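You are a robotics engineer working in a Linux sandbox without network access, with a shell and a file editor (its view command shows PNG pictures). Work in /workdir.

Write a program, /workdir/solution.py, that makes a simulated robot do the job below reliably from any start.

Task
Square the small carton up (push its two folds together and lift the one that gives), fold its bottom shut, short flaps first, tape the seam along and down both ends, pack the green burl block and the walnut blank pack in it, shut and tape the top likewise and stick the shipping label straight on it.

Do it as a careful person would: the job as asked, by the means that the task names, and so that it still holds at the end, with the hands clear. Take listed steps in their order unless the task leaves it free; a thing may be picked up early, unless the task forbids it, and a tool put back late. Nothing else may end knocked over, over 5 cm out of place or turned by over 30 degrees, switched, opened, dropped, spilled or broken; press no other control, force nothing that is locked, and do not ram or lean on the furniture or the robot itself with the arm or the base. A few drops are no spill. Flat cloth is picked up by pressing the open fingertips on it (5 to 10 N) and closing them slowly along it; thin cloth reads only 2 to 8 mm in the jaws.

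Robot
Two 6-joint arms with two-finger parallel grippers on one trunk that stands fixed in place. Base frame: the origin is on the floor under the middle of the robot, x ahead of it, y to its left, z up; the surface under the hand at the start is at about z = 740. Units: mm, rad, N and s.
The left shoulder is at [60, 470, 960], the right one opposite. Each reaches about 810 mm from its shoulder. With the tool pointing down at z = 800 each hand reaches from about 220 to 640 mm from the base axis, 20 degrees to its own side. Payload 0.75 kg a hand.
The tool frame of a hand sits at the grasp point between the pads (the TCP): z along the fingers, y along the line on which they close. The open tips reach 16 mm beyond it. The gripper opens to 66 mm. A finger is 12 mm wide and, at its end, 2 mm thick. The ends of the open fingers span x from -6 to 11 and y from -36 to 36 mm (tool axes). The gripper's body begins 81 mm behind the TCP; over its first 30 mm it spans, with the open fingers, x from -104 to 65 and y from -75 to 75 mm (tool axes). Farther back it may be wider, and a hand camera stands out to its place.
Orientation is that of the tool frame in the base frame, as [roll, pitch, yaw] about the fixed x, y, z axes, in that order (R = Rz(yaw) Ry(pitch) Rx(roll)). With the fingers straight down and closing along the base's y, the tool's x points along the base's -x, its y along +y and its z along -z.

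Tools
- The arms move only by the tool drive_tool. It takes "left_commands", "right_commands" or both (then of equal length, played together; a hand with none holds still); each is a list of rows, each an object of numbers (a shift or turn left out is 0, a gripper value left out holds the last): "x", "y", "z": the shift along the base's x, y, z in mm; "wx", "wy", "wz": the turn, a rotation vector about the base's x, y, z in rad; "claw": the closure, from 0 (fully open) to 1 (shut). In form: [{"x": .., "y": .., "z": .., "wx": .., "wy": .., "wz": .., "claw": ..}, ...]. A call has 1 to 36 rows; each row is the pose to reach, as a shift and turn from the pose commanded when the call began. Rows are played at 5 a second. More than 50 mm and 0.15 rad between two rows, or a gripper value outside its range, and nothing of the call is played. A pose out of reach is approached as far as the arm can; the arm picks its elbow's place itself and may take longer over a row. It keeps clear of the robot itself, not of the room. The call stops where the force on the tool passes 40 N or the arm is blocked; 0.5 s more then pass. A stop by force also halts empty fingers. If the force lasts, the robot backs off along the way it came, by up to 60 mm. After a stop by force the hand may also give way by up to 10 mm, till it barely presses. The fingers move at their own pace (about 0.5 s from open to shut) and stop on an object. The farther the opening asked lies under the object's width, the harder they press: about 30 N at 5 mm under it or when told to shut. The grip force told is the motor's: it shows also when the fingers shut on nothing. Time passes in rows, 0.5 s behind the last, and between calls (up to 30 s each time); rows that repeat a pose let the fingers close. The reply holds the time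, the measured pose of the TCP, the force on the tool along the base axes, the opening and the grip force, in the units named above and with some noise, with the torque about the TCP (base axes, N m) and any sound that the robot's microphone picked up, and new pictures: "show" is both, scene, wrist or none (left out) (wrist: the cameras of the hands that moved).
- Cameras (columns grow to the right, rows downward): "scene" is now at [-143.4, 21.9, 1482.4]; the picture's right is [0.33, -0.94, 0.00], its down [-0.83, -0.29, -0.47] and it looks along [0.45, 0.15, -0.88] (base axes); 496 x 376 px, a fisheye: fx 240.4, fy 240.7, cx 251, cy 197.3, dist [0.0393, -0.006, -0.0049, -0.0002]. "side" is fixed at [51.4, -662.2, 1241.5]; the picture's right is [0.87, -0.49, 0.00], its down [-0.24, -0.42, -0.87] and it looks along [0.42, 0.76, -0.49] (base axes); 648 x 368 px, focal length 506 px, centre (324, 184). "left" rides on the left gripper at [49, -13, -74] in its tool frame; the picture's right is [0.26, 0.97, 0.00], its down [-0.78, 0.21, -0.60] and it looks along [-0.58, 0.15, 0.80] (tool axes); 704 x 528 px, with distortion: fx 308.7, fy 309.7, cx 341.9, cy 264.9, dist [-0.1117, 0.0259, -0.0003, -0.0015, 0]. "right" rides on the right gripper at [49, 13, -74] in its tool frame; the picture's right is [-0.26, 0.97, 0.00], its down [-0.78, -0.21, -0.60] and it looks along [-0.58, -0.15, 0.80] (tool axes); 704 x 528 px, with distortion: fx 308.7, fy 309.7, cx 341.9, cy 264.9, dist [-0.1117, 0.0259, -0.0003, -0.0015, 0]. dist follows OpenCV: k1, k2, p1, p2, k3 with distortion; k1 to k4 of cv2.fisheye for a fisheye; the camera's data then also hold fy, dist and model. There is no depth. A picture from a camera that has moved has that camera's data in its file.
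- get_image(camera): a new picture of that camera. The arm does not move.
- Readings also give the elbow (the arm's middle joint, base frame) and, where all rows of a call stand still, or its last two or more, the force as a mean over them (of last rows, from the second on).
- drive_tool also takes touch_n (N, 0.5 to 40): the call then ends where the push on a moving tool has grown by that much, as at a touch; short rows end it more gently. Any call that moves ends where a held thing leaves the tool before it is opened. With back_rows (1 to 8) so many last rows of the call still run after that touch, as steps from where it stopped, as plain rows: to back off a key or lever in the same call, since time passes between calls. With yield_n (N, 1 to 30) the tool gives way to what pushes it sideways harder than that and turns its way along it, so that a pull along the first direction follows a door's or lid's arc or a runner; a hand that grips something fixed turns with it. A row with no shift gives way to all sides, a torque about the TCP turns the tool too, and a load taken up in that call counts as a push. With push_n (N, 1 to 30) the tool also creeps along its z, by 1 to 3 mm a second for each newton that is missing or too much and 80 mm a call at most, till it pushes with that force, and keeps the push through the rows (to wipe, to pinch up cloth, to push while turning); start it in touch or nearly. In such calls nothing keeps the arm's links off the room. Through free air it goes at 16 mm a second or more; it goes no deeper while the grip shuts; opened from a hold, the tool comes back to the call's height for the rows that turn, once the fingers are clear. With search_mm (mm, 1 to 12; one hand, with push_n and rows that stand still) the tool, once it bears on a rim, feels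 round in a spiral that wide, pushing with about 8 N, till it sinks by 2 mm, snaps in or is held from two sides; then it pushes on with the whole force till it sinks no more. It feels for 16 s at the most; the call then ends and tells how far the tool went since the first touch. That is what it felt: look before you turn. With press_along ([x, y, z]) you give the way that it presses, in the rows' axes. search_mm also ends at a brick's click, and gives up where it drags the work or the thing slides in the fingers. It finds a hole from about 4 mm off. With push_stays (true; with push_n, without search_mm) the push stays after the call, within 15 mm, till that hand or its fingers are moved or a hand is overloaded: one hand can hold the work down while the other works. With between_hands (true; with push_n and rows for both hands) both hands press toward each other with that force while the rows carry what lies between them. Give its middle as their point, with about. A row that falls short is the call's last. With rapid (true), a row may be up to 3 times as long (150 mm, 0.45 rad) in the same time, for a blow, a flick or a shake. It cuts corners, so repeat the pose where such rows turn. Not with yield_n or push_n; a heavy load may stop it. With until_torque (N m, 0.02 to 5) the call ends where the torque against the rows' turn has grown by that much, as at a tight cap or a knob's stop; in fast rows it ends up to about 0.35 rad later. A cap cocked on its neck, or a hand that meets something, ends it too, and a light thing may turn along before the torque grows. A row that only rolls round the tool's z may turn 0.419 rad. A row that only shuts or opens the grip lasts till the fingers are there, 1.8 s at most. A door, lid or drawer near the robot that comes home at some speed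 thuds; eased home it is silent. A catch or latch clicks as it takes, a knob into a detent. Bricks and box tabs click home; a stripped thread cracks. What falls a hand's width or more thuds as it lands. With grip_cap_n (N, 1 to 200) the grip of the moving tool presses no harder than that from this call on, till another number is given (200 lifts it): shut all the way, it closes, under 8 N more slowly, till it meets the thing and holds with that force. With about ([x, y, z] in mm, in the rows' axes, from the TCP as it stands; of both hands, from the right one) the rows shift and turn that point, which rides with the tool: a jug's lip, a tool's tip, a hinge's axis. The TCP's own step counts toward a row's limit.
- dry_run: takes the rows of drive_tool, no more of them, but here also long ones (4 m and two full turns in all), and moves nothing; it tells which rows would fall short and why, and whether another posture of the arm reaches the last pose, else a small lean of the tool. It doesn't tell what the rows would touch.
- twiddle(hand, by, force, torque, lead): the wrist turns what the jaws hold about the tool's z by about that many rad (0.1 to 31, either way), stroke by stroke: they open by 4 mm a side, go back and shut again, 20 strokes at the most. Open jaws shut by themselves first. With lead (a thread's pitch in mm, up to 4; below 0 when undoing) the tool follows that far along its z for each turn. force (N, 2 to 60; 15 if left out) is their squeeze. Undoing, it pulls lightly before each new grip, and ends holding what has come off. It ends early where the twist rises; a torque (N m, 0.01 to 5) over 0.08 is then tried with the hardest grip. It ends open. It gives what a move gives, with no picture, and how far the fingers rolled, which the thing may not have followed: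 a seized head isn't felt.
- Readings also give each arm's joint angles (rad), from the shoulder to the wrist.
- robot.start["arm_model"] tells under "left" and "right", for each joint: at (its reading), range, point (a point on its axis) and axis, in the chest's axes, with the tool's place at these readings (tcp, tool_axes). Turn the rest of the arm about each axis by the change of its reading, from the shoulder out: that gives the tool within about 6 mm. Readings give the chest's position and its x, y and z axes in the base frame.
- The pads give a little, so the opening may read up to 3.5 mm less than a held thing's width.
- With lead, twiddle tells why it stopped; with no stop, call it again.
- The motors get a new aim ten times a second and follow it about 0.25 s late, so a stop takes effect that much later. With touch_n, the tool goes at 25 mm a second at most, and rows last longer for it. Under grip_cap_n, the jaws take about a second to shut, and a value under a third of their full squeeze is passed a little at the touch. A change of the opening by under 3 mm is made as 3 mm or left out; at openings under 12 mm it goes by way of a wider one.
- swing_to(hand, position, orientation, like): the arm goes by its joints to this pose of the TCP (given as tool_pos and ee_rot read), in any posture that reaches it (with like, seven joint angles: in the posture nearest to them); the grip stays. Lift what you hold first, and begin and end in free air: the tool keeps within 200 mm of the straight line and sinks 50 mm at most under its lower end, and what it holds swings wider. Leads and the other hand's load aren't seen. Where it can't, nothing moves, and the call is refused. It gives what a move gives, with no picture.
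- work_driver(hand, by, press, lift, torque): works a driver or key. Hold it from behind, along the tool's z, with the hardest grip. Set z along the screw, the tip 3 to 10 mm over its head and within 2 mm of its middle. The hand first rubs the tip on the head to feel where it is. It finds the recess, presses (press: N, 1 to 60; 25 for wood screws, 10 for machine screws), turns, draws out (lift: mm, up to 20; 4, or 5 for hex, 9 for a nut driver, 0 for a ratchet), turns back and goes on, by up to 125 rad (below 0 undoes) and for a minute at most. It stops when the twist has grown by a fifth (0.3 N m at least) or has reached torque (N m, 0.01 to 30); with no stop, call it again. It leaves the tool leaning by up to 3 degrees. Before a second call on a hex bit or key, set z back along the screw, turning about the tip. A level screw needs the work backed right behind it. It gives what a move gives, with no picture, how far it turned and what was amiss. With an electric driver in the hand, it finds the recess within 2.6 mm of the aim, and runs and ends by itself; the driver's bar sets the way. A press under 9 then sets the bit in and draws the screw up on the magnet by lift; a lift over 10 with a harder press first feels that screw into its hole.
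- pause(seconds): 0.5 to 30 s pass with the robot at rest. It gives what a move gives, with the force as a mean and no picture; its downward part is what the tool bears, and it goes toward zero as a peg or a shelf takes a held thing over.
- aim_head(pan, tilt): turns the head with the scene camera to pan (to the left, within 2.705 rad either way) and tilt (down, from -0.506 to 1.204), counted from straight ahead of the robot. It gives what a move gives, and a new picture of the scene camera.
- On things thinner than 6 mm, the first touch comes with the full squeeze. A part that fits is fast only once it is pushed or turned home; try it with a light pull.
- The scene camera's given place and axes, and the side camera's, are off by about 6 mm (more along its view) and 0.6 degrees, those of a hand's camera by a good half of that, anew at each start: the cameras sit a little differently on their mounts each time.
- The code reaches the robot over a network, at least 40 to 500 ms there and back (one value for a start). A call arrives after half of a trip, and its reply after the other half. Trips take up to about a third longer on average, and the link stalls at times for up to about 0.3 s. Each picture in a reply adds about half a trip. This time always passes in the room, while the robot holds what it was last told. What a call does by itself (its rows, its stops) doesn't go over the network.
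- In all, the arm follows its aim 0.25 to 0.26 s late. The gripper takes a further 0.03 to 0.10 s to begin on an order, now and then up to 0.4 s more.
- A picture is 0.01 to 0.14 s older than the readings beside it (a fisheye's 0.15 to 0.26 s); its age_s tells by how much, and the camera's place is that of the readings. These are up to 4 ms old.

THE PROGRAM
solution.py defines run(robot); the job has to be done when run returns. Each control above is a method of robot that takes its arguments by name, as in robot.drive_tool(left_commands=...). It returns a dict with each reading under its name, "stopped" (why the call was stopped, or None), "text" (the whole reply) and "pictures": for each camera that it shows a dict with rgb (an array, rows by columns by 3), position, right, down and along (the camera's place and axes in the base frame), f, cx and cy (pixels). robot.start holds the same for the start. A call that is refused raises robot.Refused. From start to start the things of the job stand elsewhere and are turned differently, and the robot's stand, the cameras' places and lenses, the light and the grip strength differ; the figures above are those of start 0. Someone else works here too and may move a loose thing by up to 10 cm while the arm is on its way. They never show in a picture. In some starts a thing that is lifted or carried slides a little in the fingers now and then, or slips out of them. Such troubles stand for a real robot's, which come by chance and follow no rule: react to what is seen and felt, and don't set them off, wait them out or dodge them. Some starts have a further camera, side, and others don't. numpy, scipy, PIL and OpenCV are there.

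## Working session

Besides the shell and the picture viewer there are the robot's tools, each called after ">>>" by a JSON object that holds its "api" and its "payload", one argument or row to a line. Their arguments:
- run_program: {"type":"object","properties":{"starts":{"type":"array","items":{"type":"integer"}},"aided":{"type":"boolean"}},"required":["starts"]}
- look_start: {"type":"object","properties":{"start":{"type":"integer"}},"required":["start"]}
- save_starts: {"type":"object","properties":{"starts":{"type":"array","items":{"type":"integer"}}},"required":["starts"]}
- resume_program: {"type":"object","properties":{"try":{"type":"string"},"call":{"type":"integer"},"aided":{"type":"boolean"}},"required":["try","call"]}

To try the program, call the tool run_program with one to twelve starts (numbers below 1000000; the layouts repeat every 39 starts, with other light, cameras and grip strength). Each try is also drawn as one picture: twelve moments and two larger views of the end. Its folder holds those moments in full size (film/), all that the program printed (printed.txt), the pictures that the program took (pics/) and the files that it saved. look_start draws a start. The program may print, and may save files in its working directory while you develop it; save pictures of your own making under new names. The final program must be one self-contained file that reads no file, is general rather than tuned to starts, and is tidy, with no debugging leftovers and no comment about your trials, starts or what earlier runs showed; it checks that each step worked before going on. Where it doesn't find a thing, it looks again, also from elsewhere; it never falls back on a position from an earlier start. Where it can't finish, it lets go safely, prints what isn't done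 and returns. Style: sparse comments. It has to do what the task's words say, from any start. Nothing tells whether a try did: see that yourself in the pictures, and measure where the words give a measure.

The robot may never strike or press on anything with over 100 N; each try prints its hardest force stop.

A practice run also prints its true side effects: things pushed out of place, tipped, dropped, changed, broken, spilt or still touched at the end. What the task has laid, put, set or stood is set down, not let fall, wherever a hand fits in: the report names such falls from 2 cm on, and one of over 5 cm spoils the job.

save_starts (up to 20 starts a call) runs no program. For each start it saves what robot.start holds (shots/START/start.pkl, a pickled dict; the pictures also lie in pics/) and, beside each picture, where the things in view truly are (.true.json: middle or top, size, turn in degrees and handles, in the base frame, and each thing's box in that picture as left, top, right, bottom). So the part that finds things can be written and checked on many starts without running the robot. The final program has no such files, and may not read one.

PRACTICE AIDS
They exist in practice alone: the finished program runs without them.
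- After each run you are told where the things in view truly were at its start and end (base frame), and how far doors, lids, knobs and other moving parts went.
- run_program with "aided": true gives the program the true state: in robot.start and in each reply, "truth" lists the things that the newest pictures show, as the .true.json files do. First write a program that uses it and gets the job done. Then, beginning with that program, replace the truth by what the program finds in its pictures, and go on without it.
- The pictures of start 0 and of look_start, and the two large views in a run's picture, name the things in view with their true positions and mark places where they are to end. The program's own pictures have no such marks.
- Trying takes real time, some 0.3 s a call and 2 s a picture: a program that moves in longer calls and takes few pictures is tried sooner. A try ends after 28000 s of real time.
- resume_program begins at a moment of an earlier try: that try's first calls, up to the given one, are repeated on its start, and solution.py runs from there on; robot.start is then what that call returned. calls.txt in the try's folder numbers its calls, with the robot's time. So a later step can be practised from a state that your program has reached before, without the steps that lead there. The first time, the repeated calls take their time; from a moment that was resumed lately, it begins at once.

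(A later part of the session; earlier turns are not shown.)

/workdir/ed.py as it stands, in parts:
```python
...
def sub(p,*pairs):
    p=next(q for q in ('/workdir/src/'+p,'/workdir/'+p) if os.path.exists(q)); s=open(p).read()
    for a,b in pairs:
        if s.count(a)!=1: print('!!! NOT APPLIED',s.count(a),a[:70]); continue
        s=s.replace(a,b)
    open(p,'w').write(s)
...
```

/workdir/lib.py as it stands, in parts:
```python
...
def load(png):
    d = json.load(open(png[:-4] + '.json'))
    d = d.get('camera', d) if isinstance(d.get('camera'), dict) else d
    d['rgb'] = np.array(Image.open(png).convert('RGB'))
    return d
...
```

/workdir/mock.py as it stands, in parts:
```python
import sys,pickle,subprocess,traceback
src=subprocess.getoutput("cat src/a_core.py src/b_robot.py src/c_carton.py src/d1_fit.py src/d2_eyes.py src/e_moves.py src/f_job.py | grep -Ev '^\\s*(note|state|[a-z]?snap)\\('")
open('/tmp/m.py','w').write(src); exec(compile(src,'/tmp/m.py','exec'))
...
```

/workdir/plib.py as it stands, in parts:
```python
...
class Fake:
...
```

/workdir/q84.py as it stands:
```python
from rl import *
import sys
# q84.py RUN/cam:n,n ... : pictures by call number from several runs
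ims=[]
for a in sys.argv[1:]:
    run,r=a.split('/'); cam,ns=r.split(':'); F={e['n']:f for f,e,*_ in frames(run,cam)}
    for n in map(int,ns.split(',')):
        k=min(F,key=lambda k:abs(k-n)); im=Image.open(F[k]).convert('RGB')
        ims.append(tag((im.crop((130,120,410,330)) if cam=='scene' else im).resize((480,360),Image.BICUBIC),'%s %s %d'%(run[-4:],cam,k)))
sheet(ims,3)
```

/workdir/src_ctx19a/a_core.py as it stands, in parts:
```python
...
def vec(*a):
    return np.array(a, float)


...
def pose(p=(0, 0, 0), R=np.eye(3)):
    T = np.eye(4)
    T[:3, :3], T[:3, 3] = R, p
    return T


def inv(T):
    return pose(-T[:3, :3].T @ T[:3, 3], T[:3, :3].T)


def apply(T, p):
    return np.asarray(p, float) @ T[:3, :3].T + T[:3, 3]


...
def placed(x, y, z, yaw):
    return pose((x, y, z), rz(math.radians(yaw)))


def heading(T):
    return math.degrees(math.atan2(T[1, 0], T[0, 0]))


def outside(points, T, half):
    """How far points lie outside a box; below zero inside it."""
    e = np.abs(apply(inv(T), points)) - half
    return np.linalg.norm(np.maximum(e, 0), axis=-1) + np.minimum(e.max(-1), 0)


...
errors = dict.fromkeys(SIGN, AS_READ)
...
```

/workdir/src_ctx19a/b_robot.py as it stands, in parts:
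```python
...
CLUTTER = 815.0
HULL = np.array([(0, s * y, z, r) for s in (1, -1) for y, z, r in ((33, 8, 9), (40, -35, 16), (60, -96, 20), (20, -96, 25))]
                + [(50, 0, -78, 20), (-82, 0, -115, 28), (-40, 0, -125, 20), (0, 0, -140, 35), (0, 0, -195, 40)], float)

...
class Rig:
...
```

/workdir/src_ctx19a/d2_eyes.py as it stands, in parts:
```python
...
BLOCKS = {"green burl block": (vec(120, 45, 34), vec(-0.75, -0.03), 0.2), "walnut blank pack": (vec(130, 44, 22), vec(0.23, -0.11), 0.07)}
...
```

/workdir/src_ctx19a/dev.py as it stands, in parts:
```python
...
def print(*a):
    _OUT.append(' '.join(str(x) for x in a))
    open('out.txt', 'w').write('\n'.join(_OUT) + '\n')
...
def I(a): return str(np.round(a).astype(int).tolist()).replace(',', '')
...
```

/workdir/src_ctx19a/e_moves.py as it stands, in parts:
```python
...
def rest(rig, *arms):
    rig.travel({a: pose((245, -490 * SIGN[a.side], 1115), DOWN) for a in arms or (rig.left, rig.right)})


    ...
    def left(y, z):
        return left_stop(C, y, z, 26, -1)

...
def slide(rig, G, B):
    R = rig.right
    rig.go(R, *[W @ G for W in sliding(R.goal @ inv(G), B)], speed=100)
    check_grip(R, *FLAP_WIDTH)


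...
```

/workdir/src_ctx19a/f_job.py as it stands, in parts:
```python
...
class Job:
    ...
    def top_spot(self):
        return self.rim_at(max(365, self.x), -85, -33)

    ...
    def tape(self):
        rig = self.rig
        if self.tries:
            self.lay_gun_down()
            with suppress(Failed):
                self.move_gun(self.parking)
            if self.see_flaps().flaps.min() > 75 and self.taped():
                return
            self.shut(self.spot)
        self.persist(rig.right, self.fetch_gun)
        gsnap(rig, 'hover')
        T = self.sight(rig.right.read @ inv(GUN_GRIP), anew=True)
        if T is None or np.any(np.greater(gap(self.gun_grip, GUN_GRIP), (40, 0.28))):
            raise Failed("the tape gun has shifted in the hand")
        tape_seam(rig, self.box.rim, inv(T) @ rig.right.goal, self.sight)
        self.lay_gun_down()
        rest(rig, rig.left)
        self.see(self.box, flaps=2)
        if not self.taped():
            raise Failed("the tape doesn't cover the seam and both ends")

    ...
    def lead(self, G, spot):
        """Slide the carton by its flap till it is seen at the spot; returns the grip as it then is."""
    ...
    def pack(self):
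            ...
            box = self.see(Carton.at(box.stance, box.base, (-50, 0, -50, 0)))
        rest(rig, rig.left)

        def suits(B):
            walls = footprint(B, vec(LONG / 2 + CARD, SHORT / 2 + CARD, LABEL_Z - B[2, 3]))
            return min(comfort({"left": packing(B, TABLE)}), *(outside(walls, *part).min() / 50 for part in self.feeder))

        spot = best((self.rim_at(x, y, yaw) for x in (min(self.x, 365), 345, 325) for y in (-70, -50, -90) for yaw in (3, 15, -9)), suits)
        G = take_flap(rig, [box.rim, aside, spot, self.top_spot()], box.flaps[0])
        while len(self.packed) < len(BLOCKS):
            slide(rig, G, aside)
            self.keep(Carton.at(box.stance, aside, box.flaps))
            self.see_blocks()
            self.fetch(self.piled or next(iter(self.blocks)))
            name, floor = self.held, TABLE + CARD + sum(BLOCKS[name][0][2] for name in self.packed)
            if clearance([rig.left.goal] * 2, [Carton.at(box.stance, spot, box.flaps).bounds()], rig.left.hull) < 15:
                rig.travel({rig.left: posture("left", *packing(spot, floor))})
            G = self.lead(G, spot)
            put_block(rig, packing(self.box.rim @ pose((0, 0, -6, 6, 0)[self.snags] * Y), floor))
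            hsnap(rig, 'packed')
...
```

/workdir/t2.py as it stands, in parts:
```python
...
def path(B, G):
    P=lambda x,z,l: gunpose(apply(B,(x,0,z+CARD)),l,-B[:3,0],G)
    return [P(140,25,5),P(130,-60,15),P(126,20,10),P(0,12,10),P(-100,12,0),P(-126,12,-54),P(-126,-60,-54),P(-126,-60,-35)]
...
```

View /workdir/v/m.png

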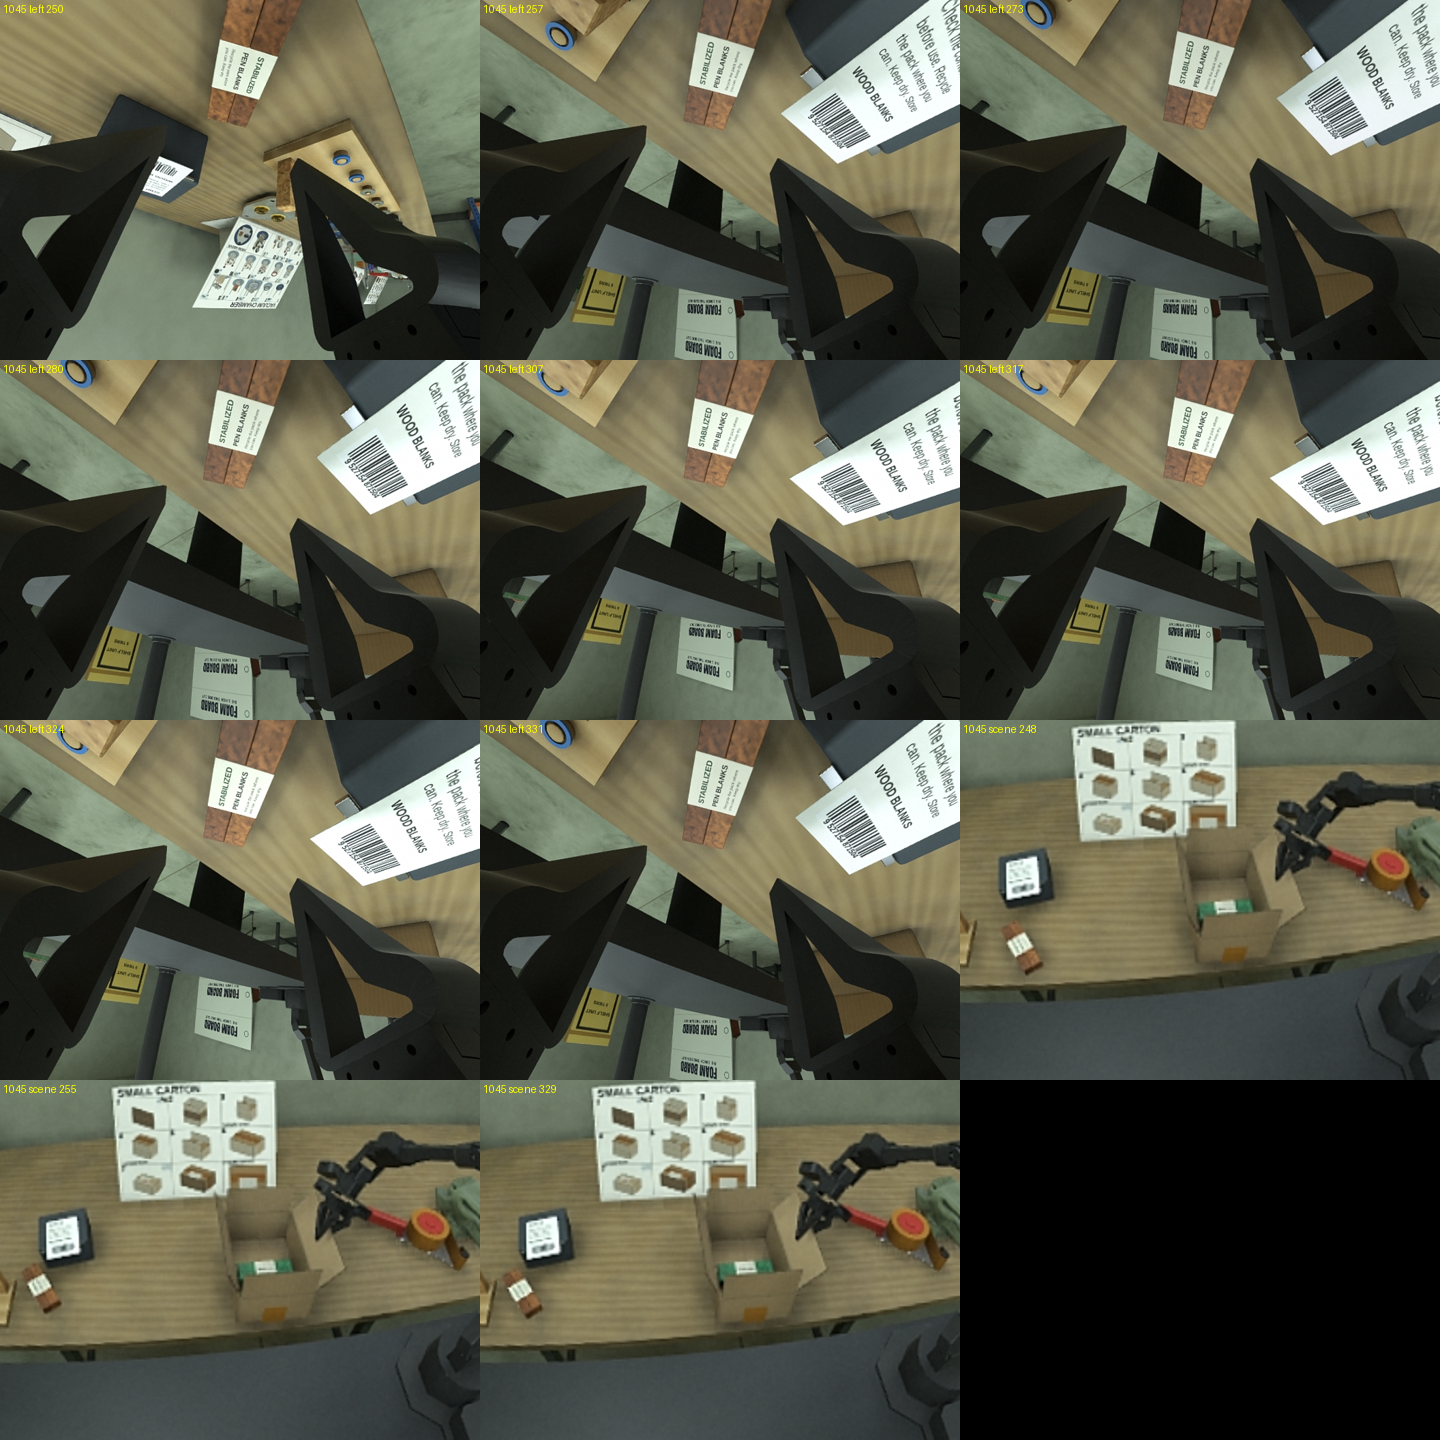

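```bash
cd /workdir && cat > q93.py <<'E'
from rl import *
log=pickle.load(open('runs/099_start1045/log.pkl','rb'))
for e in log:
    if e['n'] in (241,242,243,249,251,256,258,263,265,266,272,274,279,281,310,311,318,325,330,332,333):
        r=e['reply']
        if 'left_tool_pos' not in r: continue
        R=Rotation.from_euler('xyz',r['left_ee_rot']).as_matrix(); F=np.array(r['left_contact_force']); M=np.array(r['left_moment'])*1000
        print(e['n'],I(r['left_tool_pos']),'z',I(R[:,2]*100),'x',I(R[:,0]*100),'F',I(F),'M',I(M),r['left_finger_gap'],len(e['args'].get('left_commands',[])))
t=json.load(open(glob.glob('shots/31/pics/000_scene.true.json')[0]))['things']
for x in t:
    if 'carton' not in x['name']: print(x)
E
python3 q93.py | cut -c1-260; python3 - <<'E'
import json,glob
S={}
for f in glob.glob('/workdir/shots/*/pics/*.true.json'):
    s=int(f.split('/')[3])
    if s>38: continue
    for t in json.load(open(f))['things']:
        S.setdefault(s,{}).setdefault(t['name'],[]).append(t)
for s in sorted(S):
    d=S[s]; mp=min((t['centre'] for t in d.get('maple pen blank',[])),key=lambda c:c[1],default=None)
    print(s,'maple',mp,'board',d.get('fittings board',[{}])[0].get('centre'),d.get('fittings board',[{}])[0].get('size'),'walnut',d['walnut blank pack'][0]['centre'],'label',d['shipping label'][0]['centre'])
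E
```

```text
242 [344 257 764] z [43 25 -87] x [-76 -41 -50] F [-1 0 2] M [70 10 30] 65.9 13
243 [345 257 763] z [43 25 -87] x [-76 -42 -50] F [0 1 1] M [20 90 0] 43.4 5
249 [328 256 873] z [41 26 -87] x [-76 -43 -48] F [0 -1 1] M [40 -10 -20] 65.9 18
251 [384 278 783] z [46 26 -85] x [-75 -41 -53] F [-3 0 6] M [130 180 50] 65.9 13
256 [411 333 879] z [-29 -16 -94] x [81 49 -33] F [-4 0 0] M [40 20 30] 65.9 36
258 [383 309 785] z [-28 -18 -94] x [83 46 -33] F [-3 2 7] M [-330 -560 80] 65.4 13
263 [332 280 872] z [41 27 -87] x [-75 -45 -49] F [0 -1 1] M [60 0 -20] 65.6 18
265 [386 310 762] z [41 27 -87] x [-74 -45 -49] F [-2 0 2] M [10 20 0] 65.6 13
266 [387 310 762] z [42 27 -87] x [-74 -45 -50] F [-1 1 0] M [20 30 20] 43.5 5
272 [397 329 879] z [-28 -17 -94] x [80 51 -33] F [-2 1 0] M [50 30 10] 65.9 34
274 [373 307 779] z [-26 -19 -95] x [81 49 -32] F [-4 4 8] M [-380 -780 140] 65.1 13
279 [397 328 879] z [-29 -17 -94] x [80 50 -33] F [-2 1 0] M [20 10 40] 65.9 34
281 [373 308 779] z [-26 -18 -95] x [81 49 -32] F [-5 4 7] M [-350 -790 160] 65.1 13
310 [412 339 871] z [-41 -24 -88] x [74 47 -47] F [-3 1 0] M [80 20 -10] 65.9 30
311 [377 310 790] z [-39 -27 -88] x [76 44 -47] F [-3 1 6] M [-200 -480 50] 65.8 13
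318 [377 310 790] z [-38 -27 -88] x [77 44 -47] F [-2 2 2] M [-120 -190 30] 65.4 13
325 [377 310 790] z [-38 -27 -88] x [77 44 -47] F [-2 2 2] M [-150 -240 -10] 65.4 13
330 [397 328 879] z [-28 -17 -94] x [80 51 -33] F [-1 1 0] M [30 50 20] 65.6 34
332 [366 304 760] z [-28 -17 -95] x [80 50 -33] F [0 1 1] M [100 0 0] 65.6 13
333 [364 303 760] z [-29 -17 -94] x [80 50 -34] F [1 0 3] M [40 20 -90] 43.5 5
{'name': 'green burl block', 'centre': [362.0, 134.0, 757.0], 'size': [120.0, 45.0, 34.0], 'yaw': 1.0, 'tilt': 0, 'foot_top_z': [740.0, 774.0], 'box': [254, 182, 274, 215]}
{'name': 'walnut blank pack', 'centre': [362.0, 275.0, 751.0], 'size': [130.0, 44.0, 22.0], 'yaw': 30.0, 'tilt': 0, 'foot_top_z': [740.0, 762.0], 'box': [221, 175, 237, 206]}
{'name': 'shipping label', 'centre': [496.0, 269.0, 815.0], 'size': [76.0, 114.0, 0.0], 'yaw': -80.0, 'tilt': 0, 'foot_top_z': [814.0, 816.0], 'box': [228, 144, 252, 166]}
{'name': 'label feeder', 'centre': [522.0, 274.0, 777.0], 'size': [120.0, 118.0, 75.0], 'yaw': -80.0, 'tilt': 0, 'foot_top_z': [740.0, 815.0], 'box': [225, 140, 259, 172]}
{'name': 'maple pen blank', 'centre': [397.0, 415.0, 785.0], 'size': [20.0, 20.0, 80.0], 'yaw': -90.0, 'tilt': 0, 'foot_top_z': [745.0, 825.0], 'box': [193, 160, 203, 176]}
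{'name': 'maple pen blank', 'centre': [397.0, 460.0, 785.0], 'size': [20.0, 20.0, 80.0], 'yaw': -90.0, 'tilt': 0, 'foot_top_z': [745.0, 825.0], 'box': [183, 158, 193, 174]}
0 maple [397.0, 415.0, 785.0] board None None walnut [454.0, 294.0, 751.0] label [547.0, 231.0, 815.0]
1 maple [347.0, 315.0, 785.0] board None None walnut [363.0, 146.0, 751.0] label [505.0, 140.0, 815.0]
2 maple [397.0, 415.0, 785.0] board None None walnut [489.0, 310.0, 751.0] label [596.0, 250.0, 815.0]
3 maple [347.0, 315.0, 785.0] board None None walnut [317.0, 241.0, 751.0] label [505.0, 140.0, 815.0]
4 maple [397.0, 315.0, 785.0] board None None walnut [360.0, 191.0, 751.0] label [555.0, 140.0, 815.0]
5 maple [447.0, 415.0, 785.0] board None None walnut [500.0, 262.0, 751.0] label [605.0, 240.0, 815.0]
6 maple [397.0, 315.0, 785.0] board None None walnut [385.0, 184.0, 751.0] label [589.0, 170.0, 815.0]
7 maple [347.0, 365.0, 785.0] board None None walnut [395.0, 255.0, 751.0] label [547.0, 206.0, 815.0]
8 maple [397.0, 365.0, 785.0] board None None walnut [347.0, 234.0, 751.0] label [555.0, 190.0, 815.0]
9 maple [447.0, 365.0, 785.0] board None None walnut [518.0, 152.0, 751.0] label [635.0, 156.0, 815.0]
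10 maple [347.0, 265.0, 785.0] board None None walnut [283.0, 101.0, 751.0] label [546.0, 31.0, 815.0]
11 maple [397.0, 315.0, 785.0] board [365.0, 440.0, 755.0] [290.0, 120.0, 30.0] walnut [475.0, 257.0, 751.0] label [608.0, 72.0, 815.0]
12 maple [347.0, 365.0, 785.0] board None None walnut [335.0, 215.0, 751.0] label [505.0, 190.0, 815.0]
13 maple [397.0, 365.0, 785.0] board None None walnut [419.0, 268.0, 751.0] label [562.0, 233.0, 815.0]
14 maple [397.0, 415.0, 785.0] board None None walnut [487.0, 288.0, 751.0] label [575.0, 227.0, 815.0]
15 maple [397.0, 415.0, 785.0] board None None walnut [356.0, 288.0, 751.0] label [511.0, 251.0, 815.0]
16 maple [397.0, 415.0, 785.0] board None None walnut [434.0, 267.0, 751.0] label [586.0, 269.0, 815.0]
17 maple [397.0, 315.0, 785.0] board None None walnut [421.0, 212.0, 751.0] label [556.0, 78.0, 815.0]
18 maple [397.0, 415.0, 785.0] board None None walnut [374.0, 304.0, 751.0] label [561.0, 253.0, 815.0]
19 maple [397.0, 315.0, 785.0] board None None walnut [401.0, 192.0, 751.0] label [561.0, 112.0, 815.0]
20 maple [347.0, 465.0, 785.0] board None None walnut [335.0, 360.0, 751.0] label [522.0, 292.0, 815.0]
21 maple [397.0, 415.0, 785.0] board None None walnut [345.0, 288.0, 751.0] label [514.0, 223.0, 815.0]
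22 maple [347.0, 265.0, 785.0] board None None walnut [362.0, 178.0, 751.0] label [494.0, 61.0, 815.0]
23 maple None board None None walnut [354.0, 194.0, 751.0] label [575.0, 149.0, 815.0]
24 maple [397.0, 415.0, 785.0] board None None walnut [410.0, 302.0, 751.0] label [554.0, 204.0, 815.0]
25 maple [397.0, 315.0, 785.0] board None None walnut [457.0, 201.0, 751.0] label [584.0, 183.0, 815.0]
26 maple [347.0, 315.0, 785.0] board None None walnut [380.0, 227.0, 751.0] label [519.0, 173.0, 815.0]
27 maple [347.0, 365.0, 785.0] board None None walnut [388.0, 264.0, 751.0] label [527.0, 123.0, 815.0]
28 maple [397.0, 315.0, 785.0] board None None walnut [385.0, 165.0, 751.0] label [555.0, 140.0, 815.0]
29 maple [397.0, 365.0, 785.0] board None None walnut [393.0, 247.0, 751.0] label [555.0, 140.0, 815.0]
30 maple None board None None walnut [517.0, 139.0, 751.0] label [548.0, -20.0, 815.0]
31 maple [397.0, 415.0, 785.0] board None None walnut [362.0, 275.0, 751.0] label [496.0, 269.0, 815.0]
32 maple [397.0, 465.0, 785.0] board None None walnut [404.0, 340.0, 751.0] label [584.0, 305.0, 815.0]
33 maple [347.0, 365.0, 785.0] board None None walnut [370.0, 255.0, 751.0] label [552.0, 172.0, 815.0]
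34 maple [347.0, 365.0, 785.0] board None None walnut [351.0, 203.0, 751.0] label [606.0, 128.0, 815.0]
35 maple [397.0, 215.0, 785.0] board None None walnut [357.0, 135.0, 751.0] label [513.0, 1.0, 815.0]
36 maple [347.0, 365.0, 785.0] board None None walnut [302.0, 256.0, 751.0] label [547.0, 172.0, 815.0]
37 maple [397.0, 315.0, 785.0] board None None walnut [427.0, 240.0, 751.0] label [564.0, 179.0, 815.0]
38 maple [347.0, 365.0, 785.0] board None None walnut [405.0, 297.0, 751.0] label [505.0, 190.0, 815.0]
```

View /workdir/runs/099_start1045/film.png

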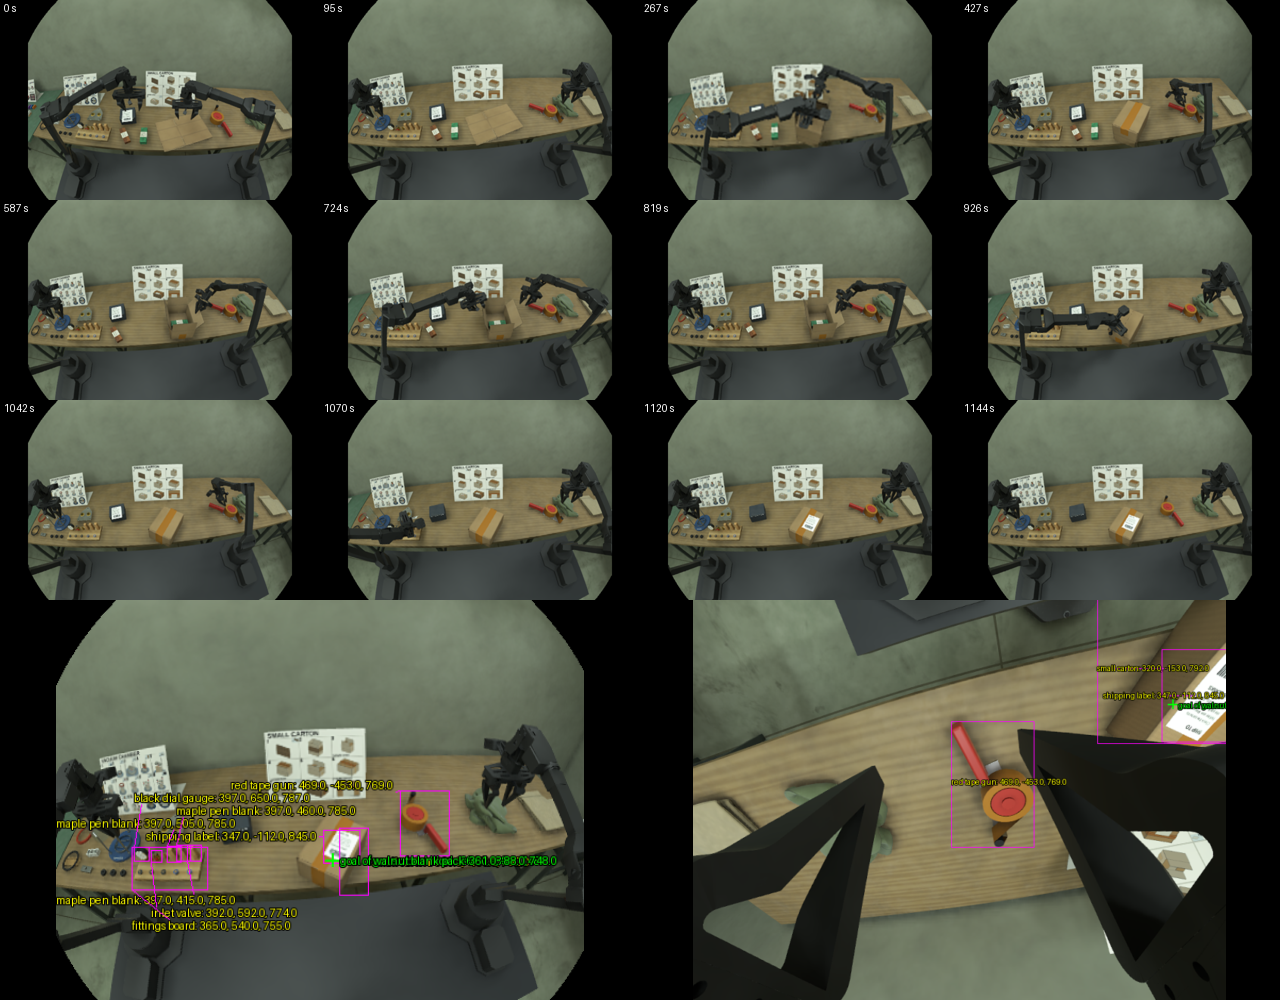

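```bash
cd /workdir && cat > q93.py <<'E'
from rl import *
d='runs/099_start1045/'
log=pickle.load(open(d+'log.pkl','rb')); S=pickle.load(open(d+'state_8.pkl','rb'))
F=placed(522,274,815,10); fb=(F@pose(-38*Z),vec(59,60,38))
print(I(S['job']['label'][:3,3]),heading(S['job']['label']))
for e in log:
    if e['n'] in (258,274,281,311,318,325,332,333,265):
        rig=Rig(Fake(e['reply'])); errors.update(S['errors']); T=rig.left.read
        print(e['n'],I(T[:3,3]),'corner',I(apply(inv(T)@F,(-59,60,0))),'edges',I(apply(inv(T)@F,(-59,30,0))),I(apply(inv(T)@F,(-29,60,0))),'clear',I(outside(apply(T,HULL[:,:3]),*fb)-HULL[:,3]))
        if e['n'] in(274,):print(e['reply']['text'][:900])
E
python3 q93.py
```

```text
[499 271 815] 9.963941611606412
258 [386 311 788] corner [52 26 -45] edges [42 54 -41] [78 37 -54] clear [50 28 48 48 79 69 93 61 22 125 105 76 121]
265 [381 311 764] corner [-83 -30 -13] edges [-73 -57 -19] [-108 -41 0] clear [80 93 127 102 48 57 78 87 128 78 103 117 159]
274 [377 310 782] corner [57 34 -52] edges [46 61 -48] [84 46 -60] clear [58 36 46 49 89 79 98 65 23 128 106 75 118]
time_s: 659.6
left_tool_pos: [373.2, 307.4, 778.7]
left_ee_rot: [3.116, 0.325, 0.543]
left_contact_force: [-4.0, 3.7, 8.4]
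left_moment: [-0.38, -0.78, 0.14]
left_finger_gap: 65.1
left_grasp_force: 0.0
left_joint angles: [0.332, 0.485, 0.0, 1.957, 0.335, 0.92, -2.499]
left_elbow: [242.0, 407.1, 1197.7]
right_tool_pos: [387.2, -289.8, 881.3]
right_ee_rot: [2.476, -0.234, -2.885]
right_contact_force: [0.0, -2.4, 0.9]
right_moment: [-0.04, -0.03, -0.03]
right_finger_gap: 2.6
right_grasp_force: 21.8
right_joint angles: [0.176, 0.368, 0.0, 1.864, 0.679, 1.279, -0.326]
right_elbow: [221.0, -441.1, 1218.1]
left joints allow a turn about the tool's z of: [0.524, -5.411]
chest position: [-0.2, -0.0, 960.1]
chest axes: [[1.0, -0.0001, 0.0003], [0.0001, 1.0, 0.0], [-0.0003, 0.0, 1.0]]
head pan, tilt: [-0.099, 0.799]
stops so far: 3, the hardest at 49 N
stopped in row 13 (left hand): the force on the
281 [376 311 783] corner [57 34 -52] edges [46 61 -47] [84 46 -60] clear [58 36 46 49 89 79 98 65 23 128 106 76 118]
311 [381 313 792] corner [49 33 -49] edges [39 60 -43] [73 45 -62] clear [54 28 46 44 86 73 95 61 23 122 101 73 117]
318 [381 313 792] corner [49 33 -49] edges [39 60 -43] [74 45 -61] clear [54 28 46 44 86 73 95 61 24 122 101 73 117]
325 [381 313 792] corner [49 33 -49] edges [39 60 -43] [74 45 -62] clear [54 28 46 44 86 73 95 61 23 122 101 73 117]
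332 [369 307 764] corner [59 35 -73] edges [47 62 -69] [85 47 -82] clear [66 44 33 39 97 85 94 58 16 122 97 60 99]
333 [367 306 763] corner [59 35 -75] edges [48 62 -71] [85 47 -84] clear [68 45 32 39 98 86 94 58 16 122 97 60 98]/workdir/q93.py:3: DeprecationWarning: Pickle, copy, and deepcopy support will be removed from itertools in Python 3.14.
  log=pickle.load(open(d+'log.pkl','rb')); S=pickle.load(open(d+'state_8.pkl','rb'))
```

```bash
cd /workdir && sed -n '/^== 1/,/^== 3/p' runs/099_start1074/out.txt | cut -c1-150 | grep -v slack| head -50; grep calibrated runs/099_start1074/out.txt; echo; sed -n '/^== 1 /,/^== 2/p' runs/099_start1049/out.txt | cut -c1-150 | head -30;  sed -n '/^== 7 /,/^== 8/p' runs/099_start1049/out.txt | cut -c1-150 | head -30
```

```text
== 1 make room: call 33 t=63
[34 t63] green [350 143 740] y14 true -; walnu [345 290 740] y-40 true -;
   gun [297 76 32 62 74] 89 0.78 [529 -478] 14
  spot [ 356. -228.] parking [ 480. -600.] -125
   gun [299 68 18 64 74] 89 0.78 [529 -478] 14
   gun [291 78 48 64 74] 88 0.78 [529 -478] 14
   gun shows 3771 3662
  turn_gun from [529 -478 740] 14 1.0 comfort 0.30
   gun [314 158 18 56 180] 88 0.79 [479 -604] -123
== 2 square the carton up: call 47 t=89
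[48 t89] see lying [491 -67 -2 2 0 0 0 0 0] 1.00 true ?
[56 t111] see lying [370 -218 2 2 0 2 -1 -2 0] 0.78 true ?
[57 t111] see lying [371 -217 2 2 0 0 0 0 0] 1.00 true ?
[65 t132] see lying [364 -227 0 2 0 2 -2 -2 0] 0.79 true ?
[66 t132] see lying [364 -226 0 2 0 0 0 0 0] 1.00 true ?
[77 t157] arc | L e[-12 2 1] F[0 16 10] g12 | R e[7 -31 8] F[0 -31 9] g12 ?
  [78] STOPPED stopped in row 1 (right hand): the arm was blocked (hand on something 
  FAILED: stopped in row 1 (right hand): the arm was blocked (hand on something outside); the commanded pose is now the measured one
[86 t172] see lying [357 -215 -2 2 0 2 -1 -1 0] 0.75 true ?
[87 t172] see lying [356 -214 -1 2 0 0 0 0 0] 1.00 true ?
[88 t172] green [350 143 740] y14 true -; walnu [344 290 740] y-39 true -;
[100 t199] arc | L e[-8 0 0] F[2 11 10] g13 | R e[3 5 7] F[0 -10 8] g13 ?
[106 t210] see lying [358 -204 -1 17 0 0 -2 -2 0] 0.82 true ?
[111 t227] raised | L e[-3 1 0] F[2 2 8] g40 | R e[-3 7 0] F[-2 -2 0] g39 ?
[117 t233] pinned | L e[-3 2 0] F[0 5 7] g40 | R e[-2 5 4] F[-5 -6 24] g41 ?
  [118] STOPPED stopped in row 2 (right hand): the held thing left the tool; the comma
[119 t238] alone | L e[-2 -3 3] F[2 -1 -1] g40 | R e[-2 4 6] F[0 0 1] g40 ?
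  FAILED: the carton slid away
[127 t253] see lying [356 -115 -1 49 0 0 0 -2 0] 0.82 true ?
[128 t253] green [350 144 740] y15 true -; walnu [344 290 740] y-39 true -;
[133 t269] raised | L e[-1 0 -1] F[0 4 6] g40 | R e[-3 5 -3] F[-2 -2 0] g40 ?
[140 t276] pinned | L e[-1 0 -1] F[2 2 5] g40 | R e[-2 8 1] F[1 3 18] g43 ?
[141 t280] alone | L e[5 -1 8] F[2 0 -1] g40 | R e[-2 9 1] F[0 4 18] g43 ?
[147 t291] over 135 | L e[5 -1 8] F[2 -1 -2] g40 | R e[8 3 11] F[-4 -7 20] g40 ?
[151 t302] see lying [357 -112 -2 86 0 0 1 -2 1] 0.84 true ?
== 3 stand it on end: call 151 t=302
== 10 stick the label on: call 389 t=844
[390 t844] see ottom [363 -92 -34 88 1 89 90 87 90] 0.72 true ?
[393 t853] at label | L e[-1 1 1] F[-2 1 2] g43 | R e[2 1 3] F[1 1 2] g66 -
[394 t855] pinched | L e[1 0 4] F[-7 3 8] g0 | R e[2 1 4] F[2 0 2] g66 -
[395 t859] lifted | L e[1 2 -2] F[0 1 -2] g0 | R e[2 1 4] F[1 0 1] g66 -
[398 t864] over | L e[-2 1 -4] F[-2 3 0] g0 | R e[2 1 4] F[2 -1 1] g66 -
[399 t868] laid | L e[1 0 4] F[-2 2 5] g0 | R e[2 1 4] F[2 0 2] g66 -
[403 t875] pinned | L e[1 0 4] F[1 1 4] g0 | R e[1 -3 0] F[-2 -4 19] g44 -
[406 t880] let go | L e[3 1 -10] F[0 -2 -1] g14 | R e[1 -2 0] F[-2 -5 19] g44 -
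[419 t904] see ottom [362 -92 -34 88 1 88 90 87 90] 0.66 true ?
  label [-6 3] 1.3
== 11 put the tape gun back: call 420 t=904
   gun [313 160 12 52 185] 87 0.79 [484 -605] -125
   gun [308 154 16 54 184] 87 0.79 [484 -604] -125
  calibrated left [-0.1  0.6  0.3 -0.7 -1.8  2.3] [-5.  -2.9  7.8] [ 2.6 -0.3  4.4] [35 21 38 30 41] [36 33 41 32 46]
  calibrated right [ 1.1  0.1 -0.2 -3.1  1.8  0.1] [ 7.4  1.8 -2.3] [0.8 0.3 1.7] [55 31 43 27 60] [63 32 56 27 70]

== 1 make room: call 33 t=58
[34 t58] green [398 -19 740] y-80 true -; walnu [359 135 740] y5 true -;
[35 t58] green [398 -19 740] y-80 true -; walnu [359 135 740] y5 true -;
   block shows [100 100]
[44 t81] green [370 -7 740] y-79 true -; walnu [359 135 740] y5 true -;
   block shows [100 100]
  retry: the block isn't in the hand
[51 t99] green [351 -90 740] y-58 true -; walnu [359 135 740] y5 true -;
   block shows [67 89]
[57 t112] lifted L [347 -111 854] g34 - -
[59 t118] walnu [359 135 740] y5 true -;
[63 t131] down | L e[-1 2 0] F[-3 3 1] g34 | R e[1 -3 3] F[2 0 1] g66 
[68 t143] green [364 137 762] y13 true -; walnu [364 137 740] y13 true -;
   gun [296 88 72 56 84] 89 0.78 [470 -619] 8
  spot [ 346. -234.] parking [ 480. -600.] -125
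   gun [296 92 66 58 86] 89 0.79 [470 -619] 8
   gun [294 94 71 54 86] 89 0.79 [470 -619] 8
   gun shows 4861 4827
  turn_gun from [470 -619 740] 9 1.0 comfort 0.30
   gun [310 156 21 52 189] 87 0.79 [481 -604] -123
== 2 square the carton up: call 81 t=168
== 7 pack the blocks: call 260 t=568
[264 t582] see ottom [368 -159 1 91 0 -38 5 -45 -3] 0.75 true ?
[268 t594] flap | L e[0 -1 2] F[1 0 1] g44 | R e[0 3 -1] F[-1 0 1] g2 
[270 t597] green [363 138 762] y14 true -; walnu [363 138 740] y14 true -;
[271 t597] green [363 138 762] y14 true -; walnu [363 138 740] y14 true -;
   block shows [75 89]
[278 t614] lifted L [313 131 889] g34 - -
[280 t616] see ottom [324 -70 3 90 0 -37 1 -61 -3] 0.76 true ?
[283 t627] down | L e[0 1 0] F[-2 3 2] g34 | R e[1 0 -1] F[1 -1 0] g2 
[285 t632] packed L [320 19 953] g62 - -
[288 t639] walnu [359 135 740] y5 true -;
[289 t639] walnu [359 135 740] y5 true -;
   block shows [67 11]
[295 t659] walnu [359 136 740] y6 true -;
[301 t676] lifted L [311 134 866] g43 - -
[303 t678] see ottom [323 -72 3 90 0 -36 1 -48 -1] 0.76 true ?
[306 t689] down | L e[0 -3 9] F[0 2 8] g43 | R e[0 -2 -1] F[1 -2 0] g2 
[308 t694] packed L [318 15 952] g62 - -
[311 t701] see ottom [332 -66 -18 91 0 -38 3 -52 0] 0.70 true ?
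[313 t704] see ottom [342 -69 -18 91 0 -44 7 -53 -1] 0.71 true ?
[315 t707] see ottom [355 -75 -22 91 0 -48 13 -55 4] 0.66 true ?
[318 t711] see ottom [327 -65 -21 91 0 -37 3 -57 1] 0.74 true ?
== 8 fold the top shut: call 318 t=711
```

```bash
cd /workdir && sed -n '/^== 8 /,/^== 11/p' runs/099_start1049/out.txt | grep -Ev 'slack|load|close|gun ' | cut -c1-130 | head -50; python3 q84.py 099_start1049/scene:280,311,313,315,318,326
```

```text
== 8 fold the top shut: call 318 t=711
[321 t719] flap | L e[-3 1 2] F[1 0 1] g62 | R e[-1 0 -2] F[-1 -2 0] g2 
[323 t722] see ottom [365 -83 -32 90 0 -35 3 -56 0] 0.68 true ?
[326 t725] see ottom [363 -82 -31 90 0 -35 3 -53 1] 0.71 true ?
[330 t749] short140 | L e[7 -7 10] F[10 -9 11] g34 | R e[-4 6 6] F[-13 1 15] g33 ?
[333 t757] see ottom [360 -84 -31 90 0 -35 87 -50 87] 0.70 true ?
[337 t764] long90 | L e[10 3 -1] F[5 -3 19] g28 | R e[0 0 0] F[-4 -5 17] g29 ?
[338 t764] see ottom [360 -92 -31 91 0 89 90 88 90] 0.74 true ?
== 9 tape the top: call 345 t=779
[347 t779] see ottom [358 -94 -33 88 0 90 90 89 90] 0.70 true ?
[355 t797] hover: ? g22 e[1 2 -1] F[-3 -2 -5] M[4 6 5]
   sight [111 -9 38]
[362 t804] pressed: ? g22 e[3 -2 -4] F[8 -2 -4] M[-47 -74 6]
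   sight [116 -2 -30]
[365 t810] edge: ? g22 e[-4 7 -9] F[0 0 -7] M[2 1 -2]
   sight [106 -4 13]
[371 t815] on top: ? g22 e[1 2 0] F[2 0 6] M[13 51 4]
   sight None
[375 t819] half: ? g22 e[1 1 1] F[2 0 4] M[8 57 8]
[381 t833] near end: ? g22 e[-1 1 -1] F[1 1 3] M[10 59 7]
[386 t846] seated: ? g22 e[0 2 -7] F[-6 6 -5] M[47 82 -12]
[387 t849] near wall: ? g22 e[2 0 2] F[-7 4 -3] M[40 78 -12]
[399 t878] see ottom [360 -95 -32 90 1 89 90 88 90] 0.71 true ?
  tape seam 1.00 near 1.00
  tape far 1.00
== 10 stick the label on: call 403 t=889
[404 t889] see ottom [360 -95 -32 90 1 89 90 88 90] 0.72 true ?
[407 t899] at label | L e[-3 0 -4] F[-2 2 0] g43 | R e[0 2 1] F[2 1 1] g66 -
[408 t901] pinched | L e[0 -4 7] F[-4 4 10] g0 | R e[-1 2 1] F[1 0 1] g66 -
[409 t905] lifted | L e[-1 0 -6] F[2 -2 -2] g0 | R e[-1 2 2] F[1 0 2] g66 -
[412 t909] over | L e[-4 2 -5] F[0 4 0] g0 | R e[-1 2 2] F[3 0 2] g66 -
[413 t913] laid | L e[3 -2 6] F[-2 4 8] g0 | R e[-1 2 2] F[1 0 0] g66 -
[417 t920] pinned | L e[3 -2 6] F[0 3 7] g0 | R e[-2 0 0] F[-2 -5 21] g44 -
[420 t924] let go | L e[2 2 -9] F[1 -3 -1] g14 | R e[-2 1 0] F[-1 -4 19] g44 -
[433 t947] see ottom [361 -93 -30 91 1 88 90 87 90] 0.63 true ?
  label [0 -2] -0.2
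```

View /workdir/v/m.png

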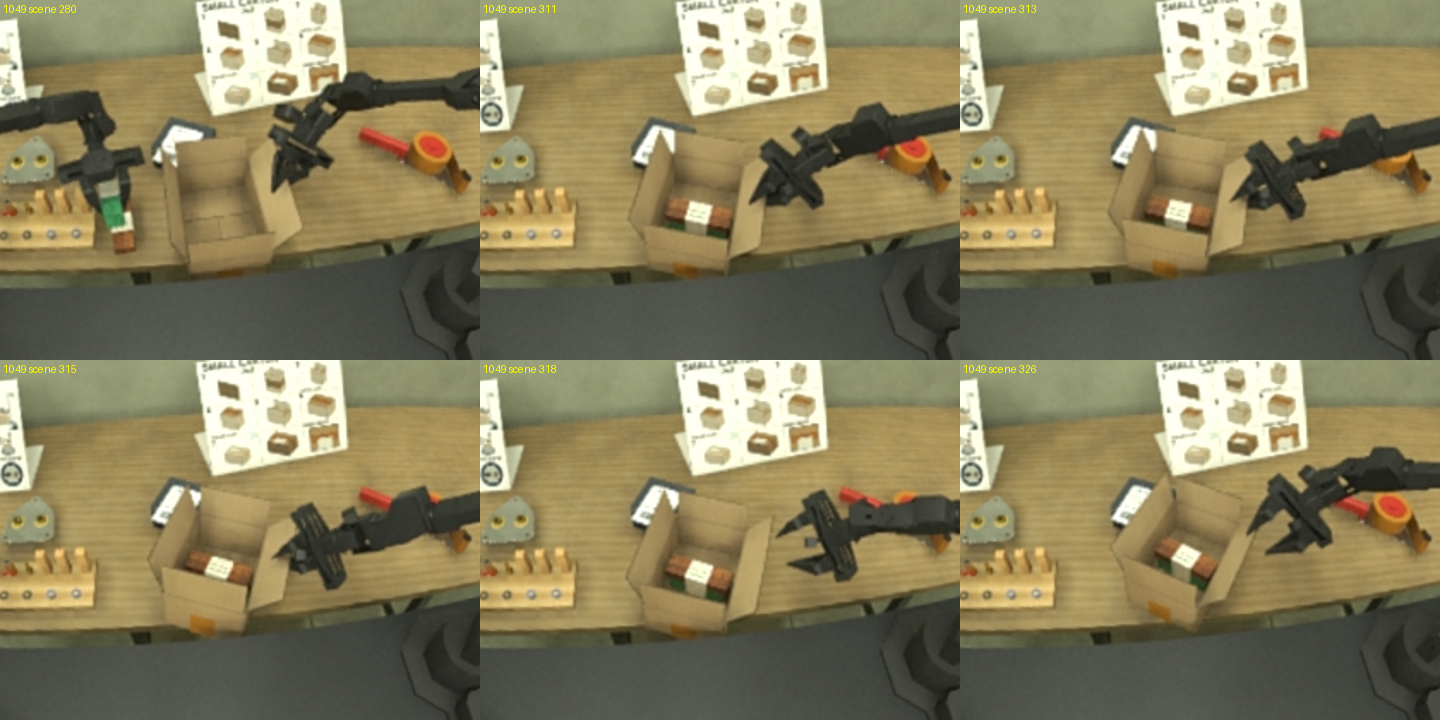

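```bash
cd /workdir && cp /tmp/all.txt /tmp/all0.txt && cat > /tmp/e10.py <<'E'
import sys; sys.path.insert(0,'/workdir')
from ed import *
sub('src/b_robot.py',('''HULL = np.array([(0, s * y, z, r) for s in (1, -1) for y, z, r in ((33, 8, 9), (40, -35, 16), (60, -96, 20), (20, -96, 25))]
                + [(50, 0, -78, 20), (-82, 0, -115, 28),''','''HULL = np.array([(x, s * y, z, r) for s in (1, -1) for x, y, z, r in ((0, 33, 8, 9), (0, 40, -35, 16), (0, 60, -96, 20), (0, 20, -96, 25), (50, 17, -78, 20))]
                + [(-82, 0, -115, 28),'''))
sub('src/f_job.py',('''[box.rim, aside, spot, self.top_spot()], box.flaps[0])
        while len(self.packed) < len(BLOCKS):
            slide(rig, G, aside)
''','''[box.rim, aside, spot, aside, self.top_spot()], box.flaps[0])
        slide(rig, G, aside)
        while len(self.packed) < len(BLOCKS):
'''),('''            rest(rig, rig.left)
        self.lead(G, self.top_spot())''','''            rest(rig, rig.left)
            slide(rig, G, aside)
        self.lead(G, self.top_spot())'''))
E
python3 /tmp/e10.py; ./mockall.sh > /tmp/all.txt; ./mf.sh 'FAIL|Error'; python3 - <<'E'
def rd(f):
    D={}
    for l in open(f):
        n,_,r=l.strip().partition(' ')
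        if not r.startswith('spots'): D[n]=set(x.strip() for x in r.split(';'))
    return D
a,b=rd('/tmp/all0.txt'),rd('/tmp/all.txt')
for n in a:
    if a[n]!=b.get(n): print(n,'OLD',sorted(a[n]-b[n]),'\n   NEW',sorted(b[n]-a[n]))
E
```

```text
0 OLD ['drew pack/persist/take/draw_out 23'] 
   NEW ['arms tape/tape_seam -9', 'drew pack/persist/take/draw_out 31']
1 OLD [] 
   NEW ['arms tape/tape_seam -11']
2 OLD [] 
   NEW ['arms tape/tape_seam -10']
3 OLD [] 
   NEW ['arms tape/tape_seam -10']
4 OLD [] 
   NEW ['arms tape/tape_seam -10']
5 OLD [] 
   NEW ['arms tape/tape_seam -8']
6 OLD ['P platform right tape/tape_seam 0'] 
   NEW ['P arms tape/tape_seam -8', 'platform right tape/tape_seam 0']
7 OLD ['P arms tape/tape_seam -3'] 
   NEW ['P arms tape/tape_seam -15']
8 OLD [] 
   NEW ['arms tape/tape_seam -11']
9 OLD [] 
   NEW ['arms tape/tape_seam -10']
10 OLD ['P platform right tape/tape_seam 1'] 
   NEW ['P arms tape/tape_seam -9', 'platform right tape/tape_seam 1']
11 OLD [] 
   NEW ['arms tape/tape_seam -11']
12 OLD ['P margin right shut_top/shut/fold_short_flaps/approach/travel 0'] 
   NEW ['P arms tape/tape_seam -9', 'margin right shut_top/shut/fold_short_flaps/approach/travel 0']
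13 OLD ['P shove[ 375. -150.] turn_over 0'] 
   NEW ['P arms tape/tape_seam -11', 'shove[ 375. -150.] turn_over 0']
14 OLD [] 
   NEW ['arms tape/tape_seam -9']
15 OLD ['P platform right tape/tape_seam 2'] 
   NEW ['P arms tape/tape_seam -9', 'platform right tape/tape_seam 2']
16 OLD [] 
   NEW ['arms tape/tape_seam -7']
17 OLD ['P margin right shut_top/shut/fold_short_flaps/approach/travel 2'] 
   NEW ['P arms tape/tape_seam -8', 'margin right shut_top/shut/fold_short_flaps/approach/travel 2']
18 OLD [] 
   NEW ['arms tape/tape_seam -10']
19 OLD ['P shove[ 375. -150.] turn_over 0'] 
   NEW ['P arms tape/tape_seam -10', 'shove[ 375. -150.] turn_over 0']
20 OLD [] 
   NEW ['arms tape/tape_seam -9']
21 OLD [] 
   NEW ['arms tape/tape_seam -11']
22 OLD [] 
   NEW ['arms tape/tape_seam -11']
23 OLD [] 
   NEW ['arms tape/tape_seam -12']
24 OLD [] 
   NEW ['arms tape/tape_seam -9']
25 OLD ['P margin right shut_top/shut/fold_short_flaps/approach/travel 3'] 
   NEW ['P arms tape/tape_seam -10', 'margin right shut_top/shut/fold_short_flaps/approach/travel 3']
26 OLD ['P shove[ 375. -150.] turn_over 0'] 
   NEW ['P arms tape/tape_seam -10', 'shove[ 375. -150.] turn_over 0']
27 OLD ['arms tape/tape_seam -3'] 
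   NEW ['arms tape/tape_seam -15']
28 OLD [] 
   NEW ['arms tape/tape_seam -7']
29 OLD ['P shove[ 375. -150.] turn_over 0'] 
   NEW ['P arms tape/tape_seam -9', 'shove[ 375. -150.] turn_over 0']
30 OLD ['P shove[ 375. -150.] turn_over 0'] 
   NEW ['P arms tape/tape_seam -8', 'shove[ 375. -150.] turn_over 0']
31 OLD [] 
   NEW ['arms tape/tape_seam -9']
32 OLD [] 
   NEW ['arms tape/tape_seam -9']
33 OLD ['P shove[ 375. -150.] turn_over 0'] 
   NEW ['P arms tape/tape_seam -9', 'shove[ 375. -150.] turn_over 0']
34 OLD [] 
   NEW ['arms tape/tape_seam -7']
35 OLD [] 
   NEW ['arms tape/tape_seam -6']
36 OLD [] 
   NEW ['arms tape/tape_seam -9']
37 OLD [] 
   NEW ['arms tape/tape_seam -13']
38 OLD ['P margin right shut_top/shut/fold_short_flaps/approach/travel 1'] 
   NEW ['P arms tape/tape_seam -10', 'margin right shut_top/shut/fold_short_flaps/approach/travel 1']
```

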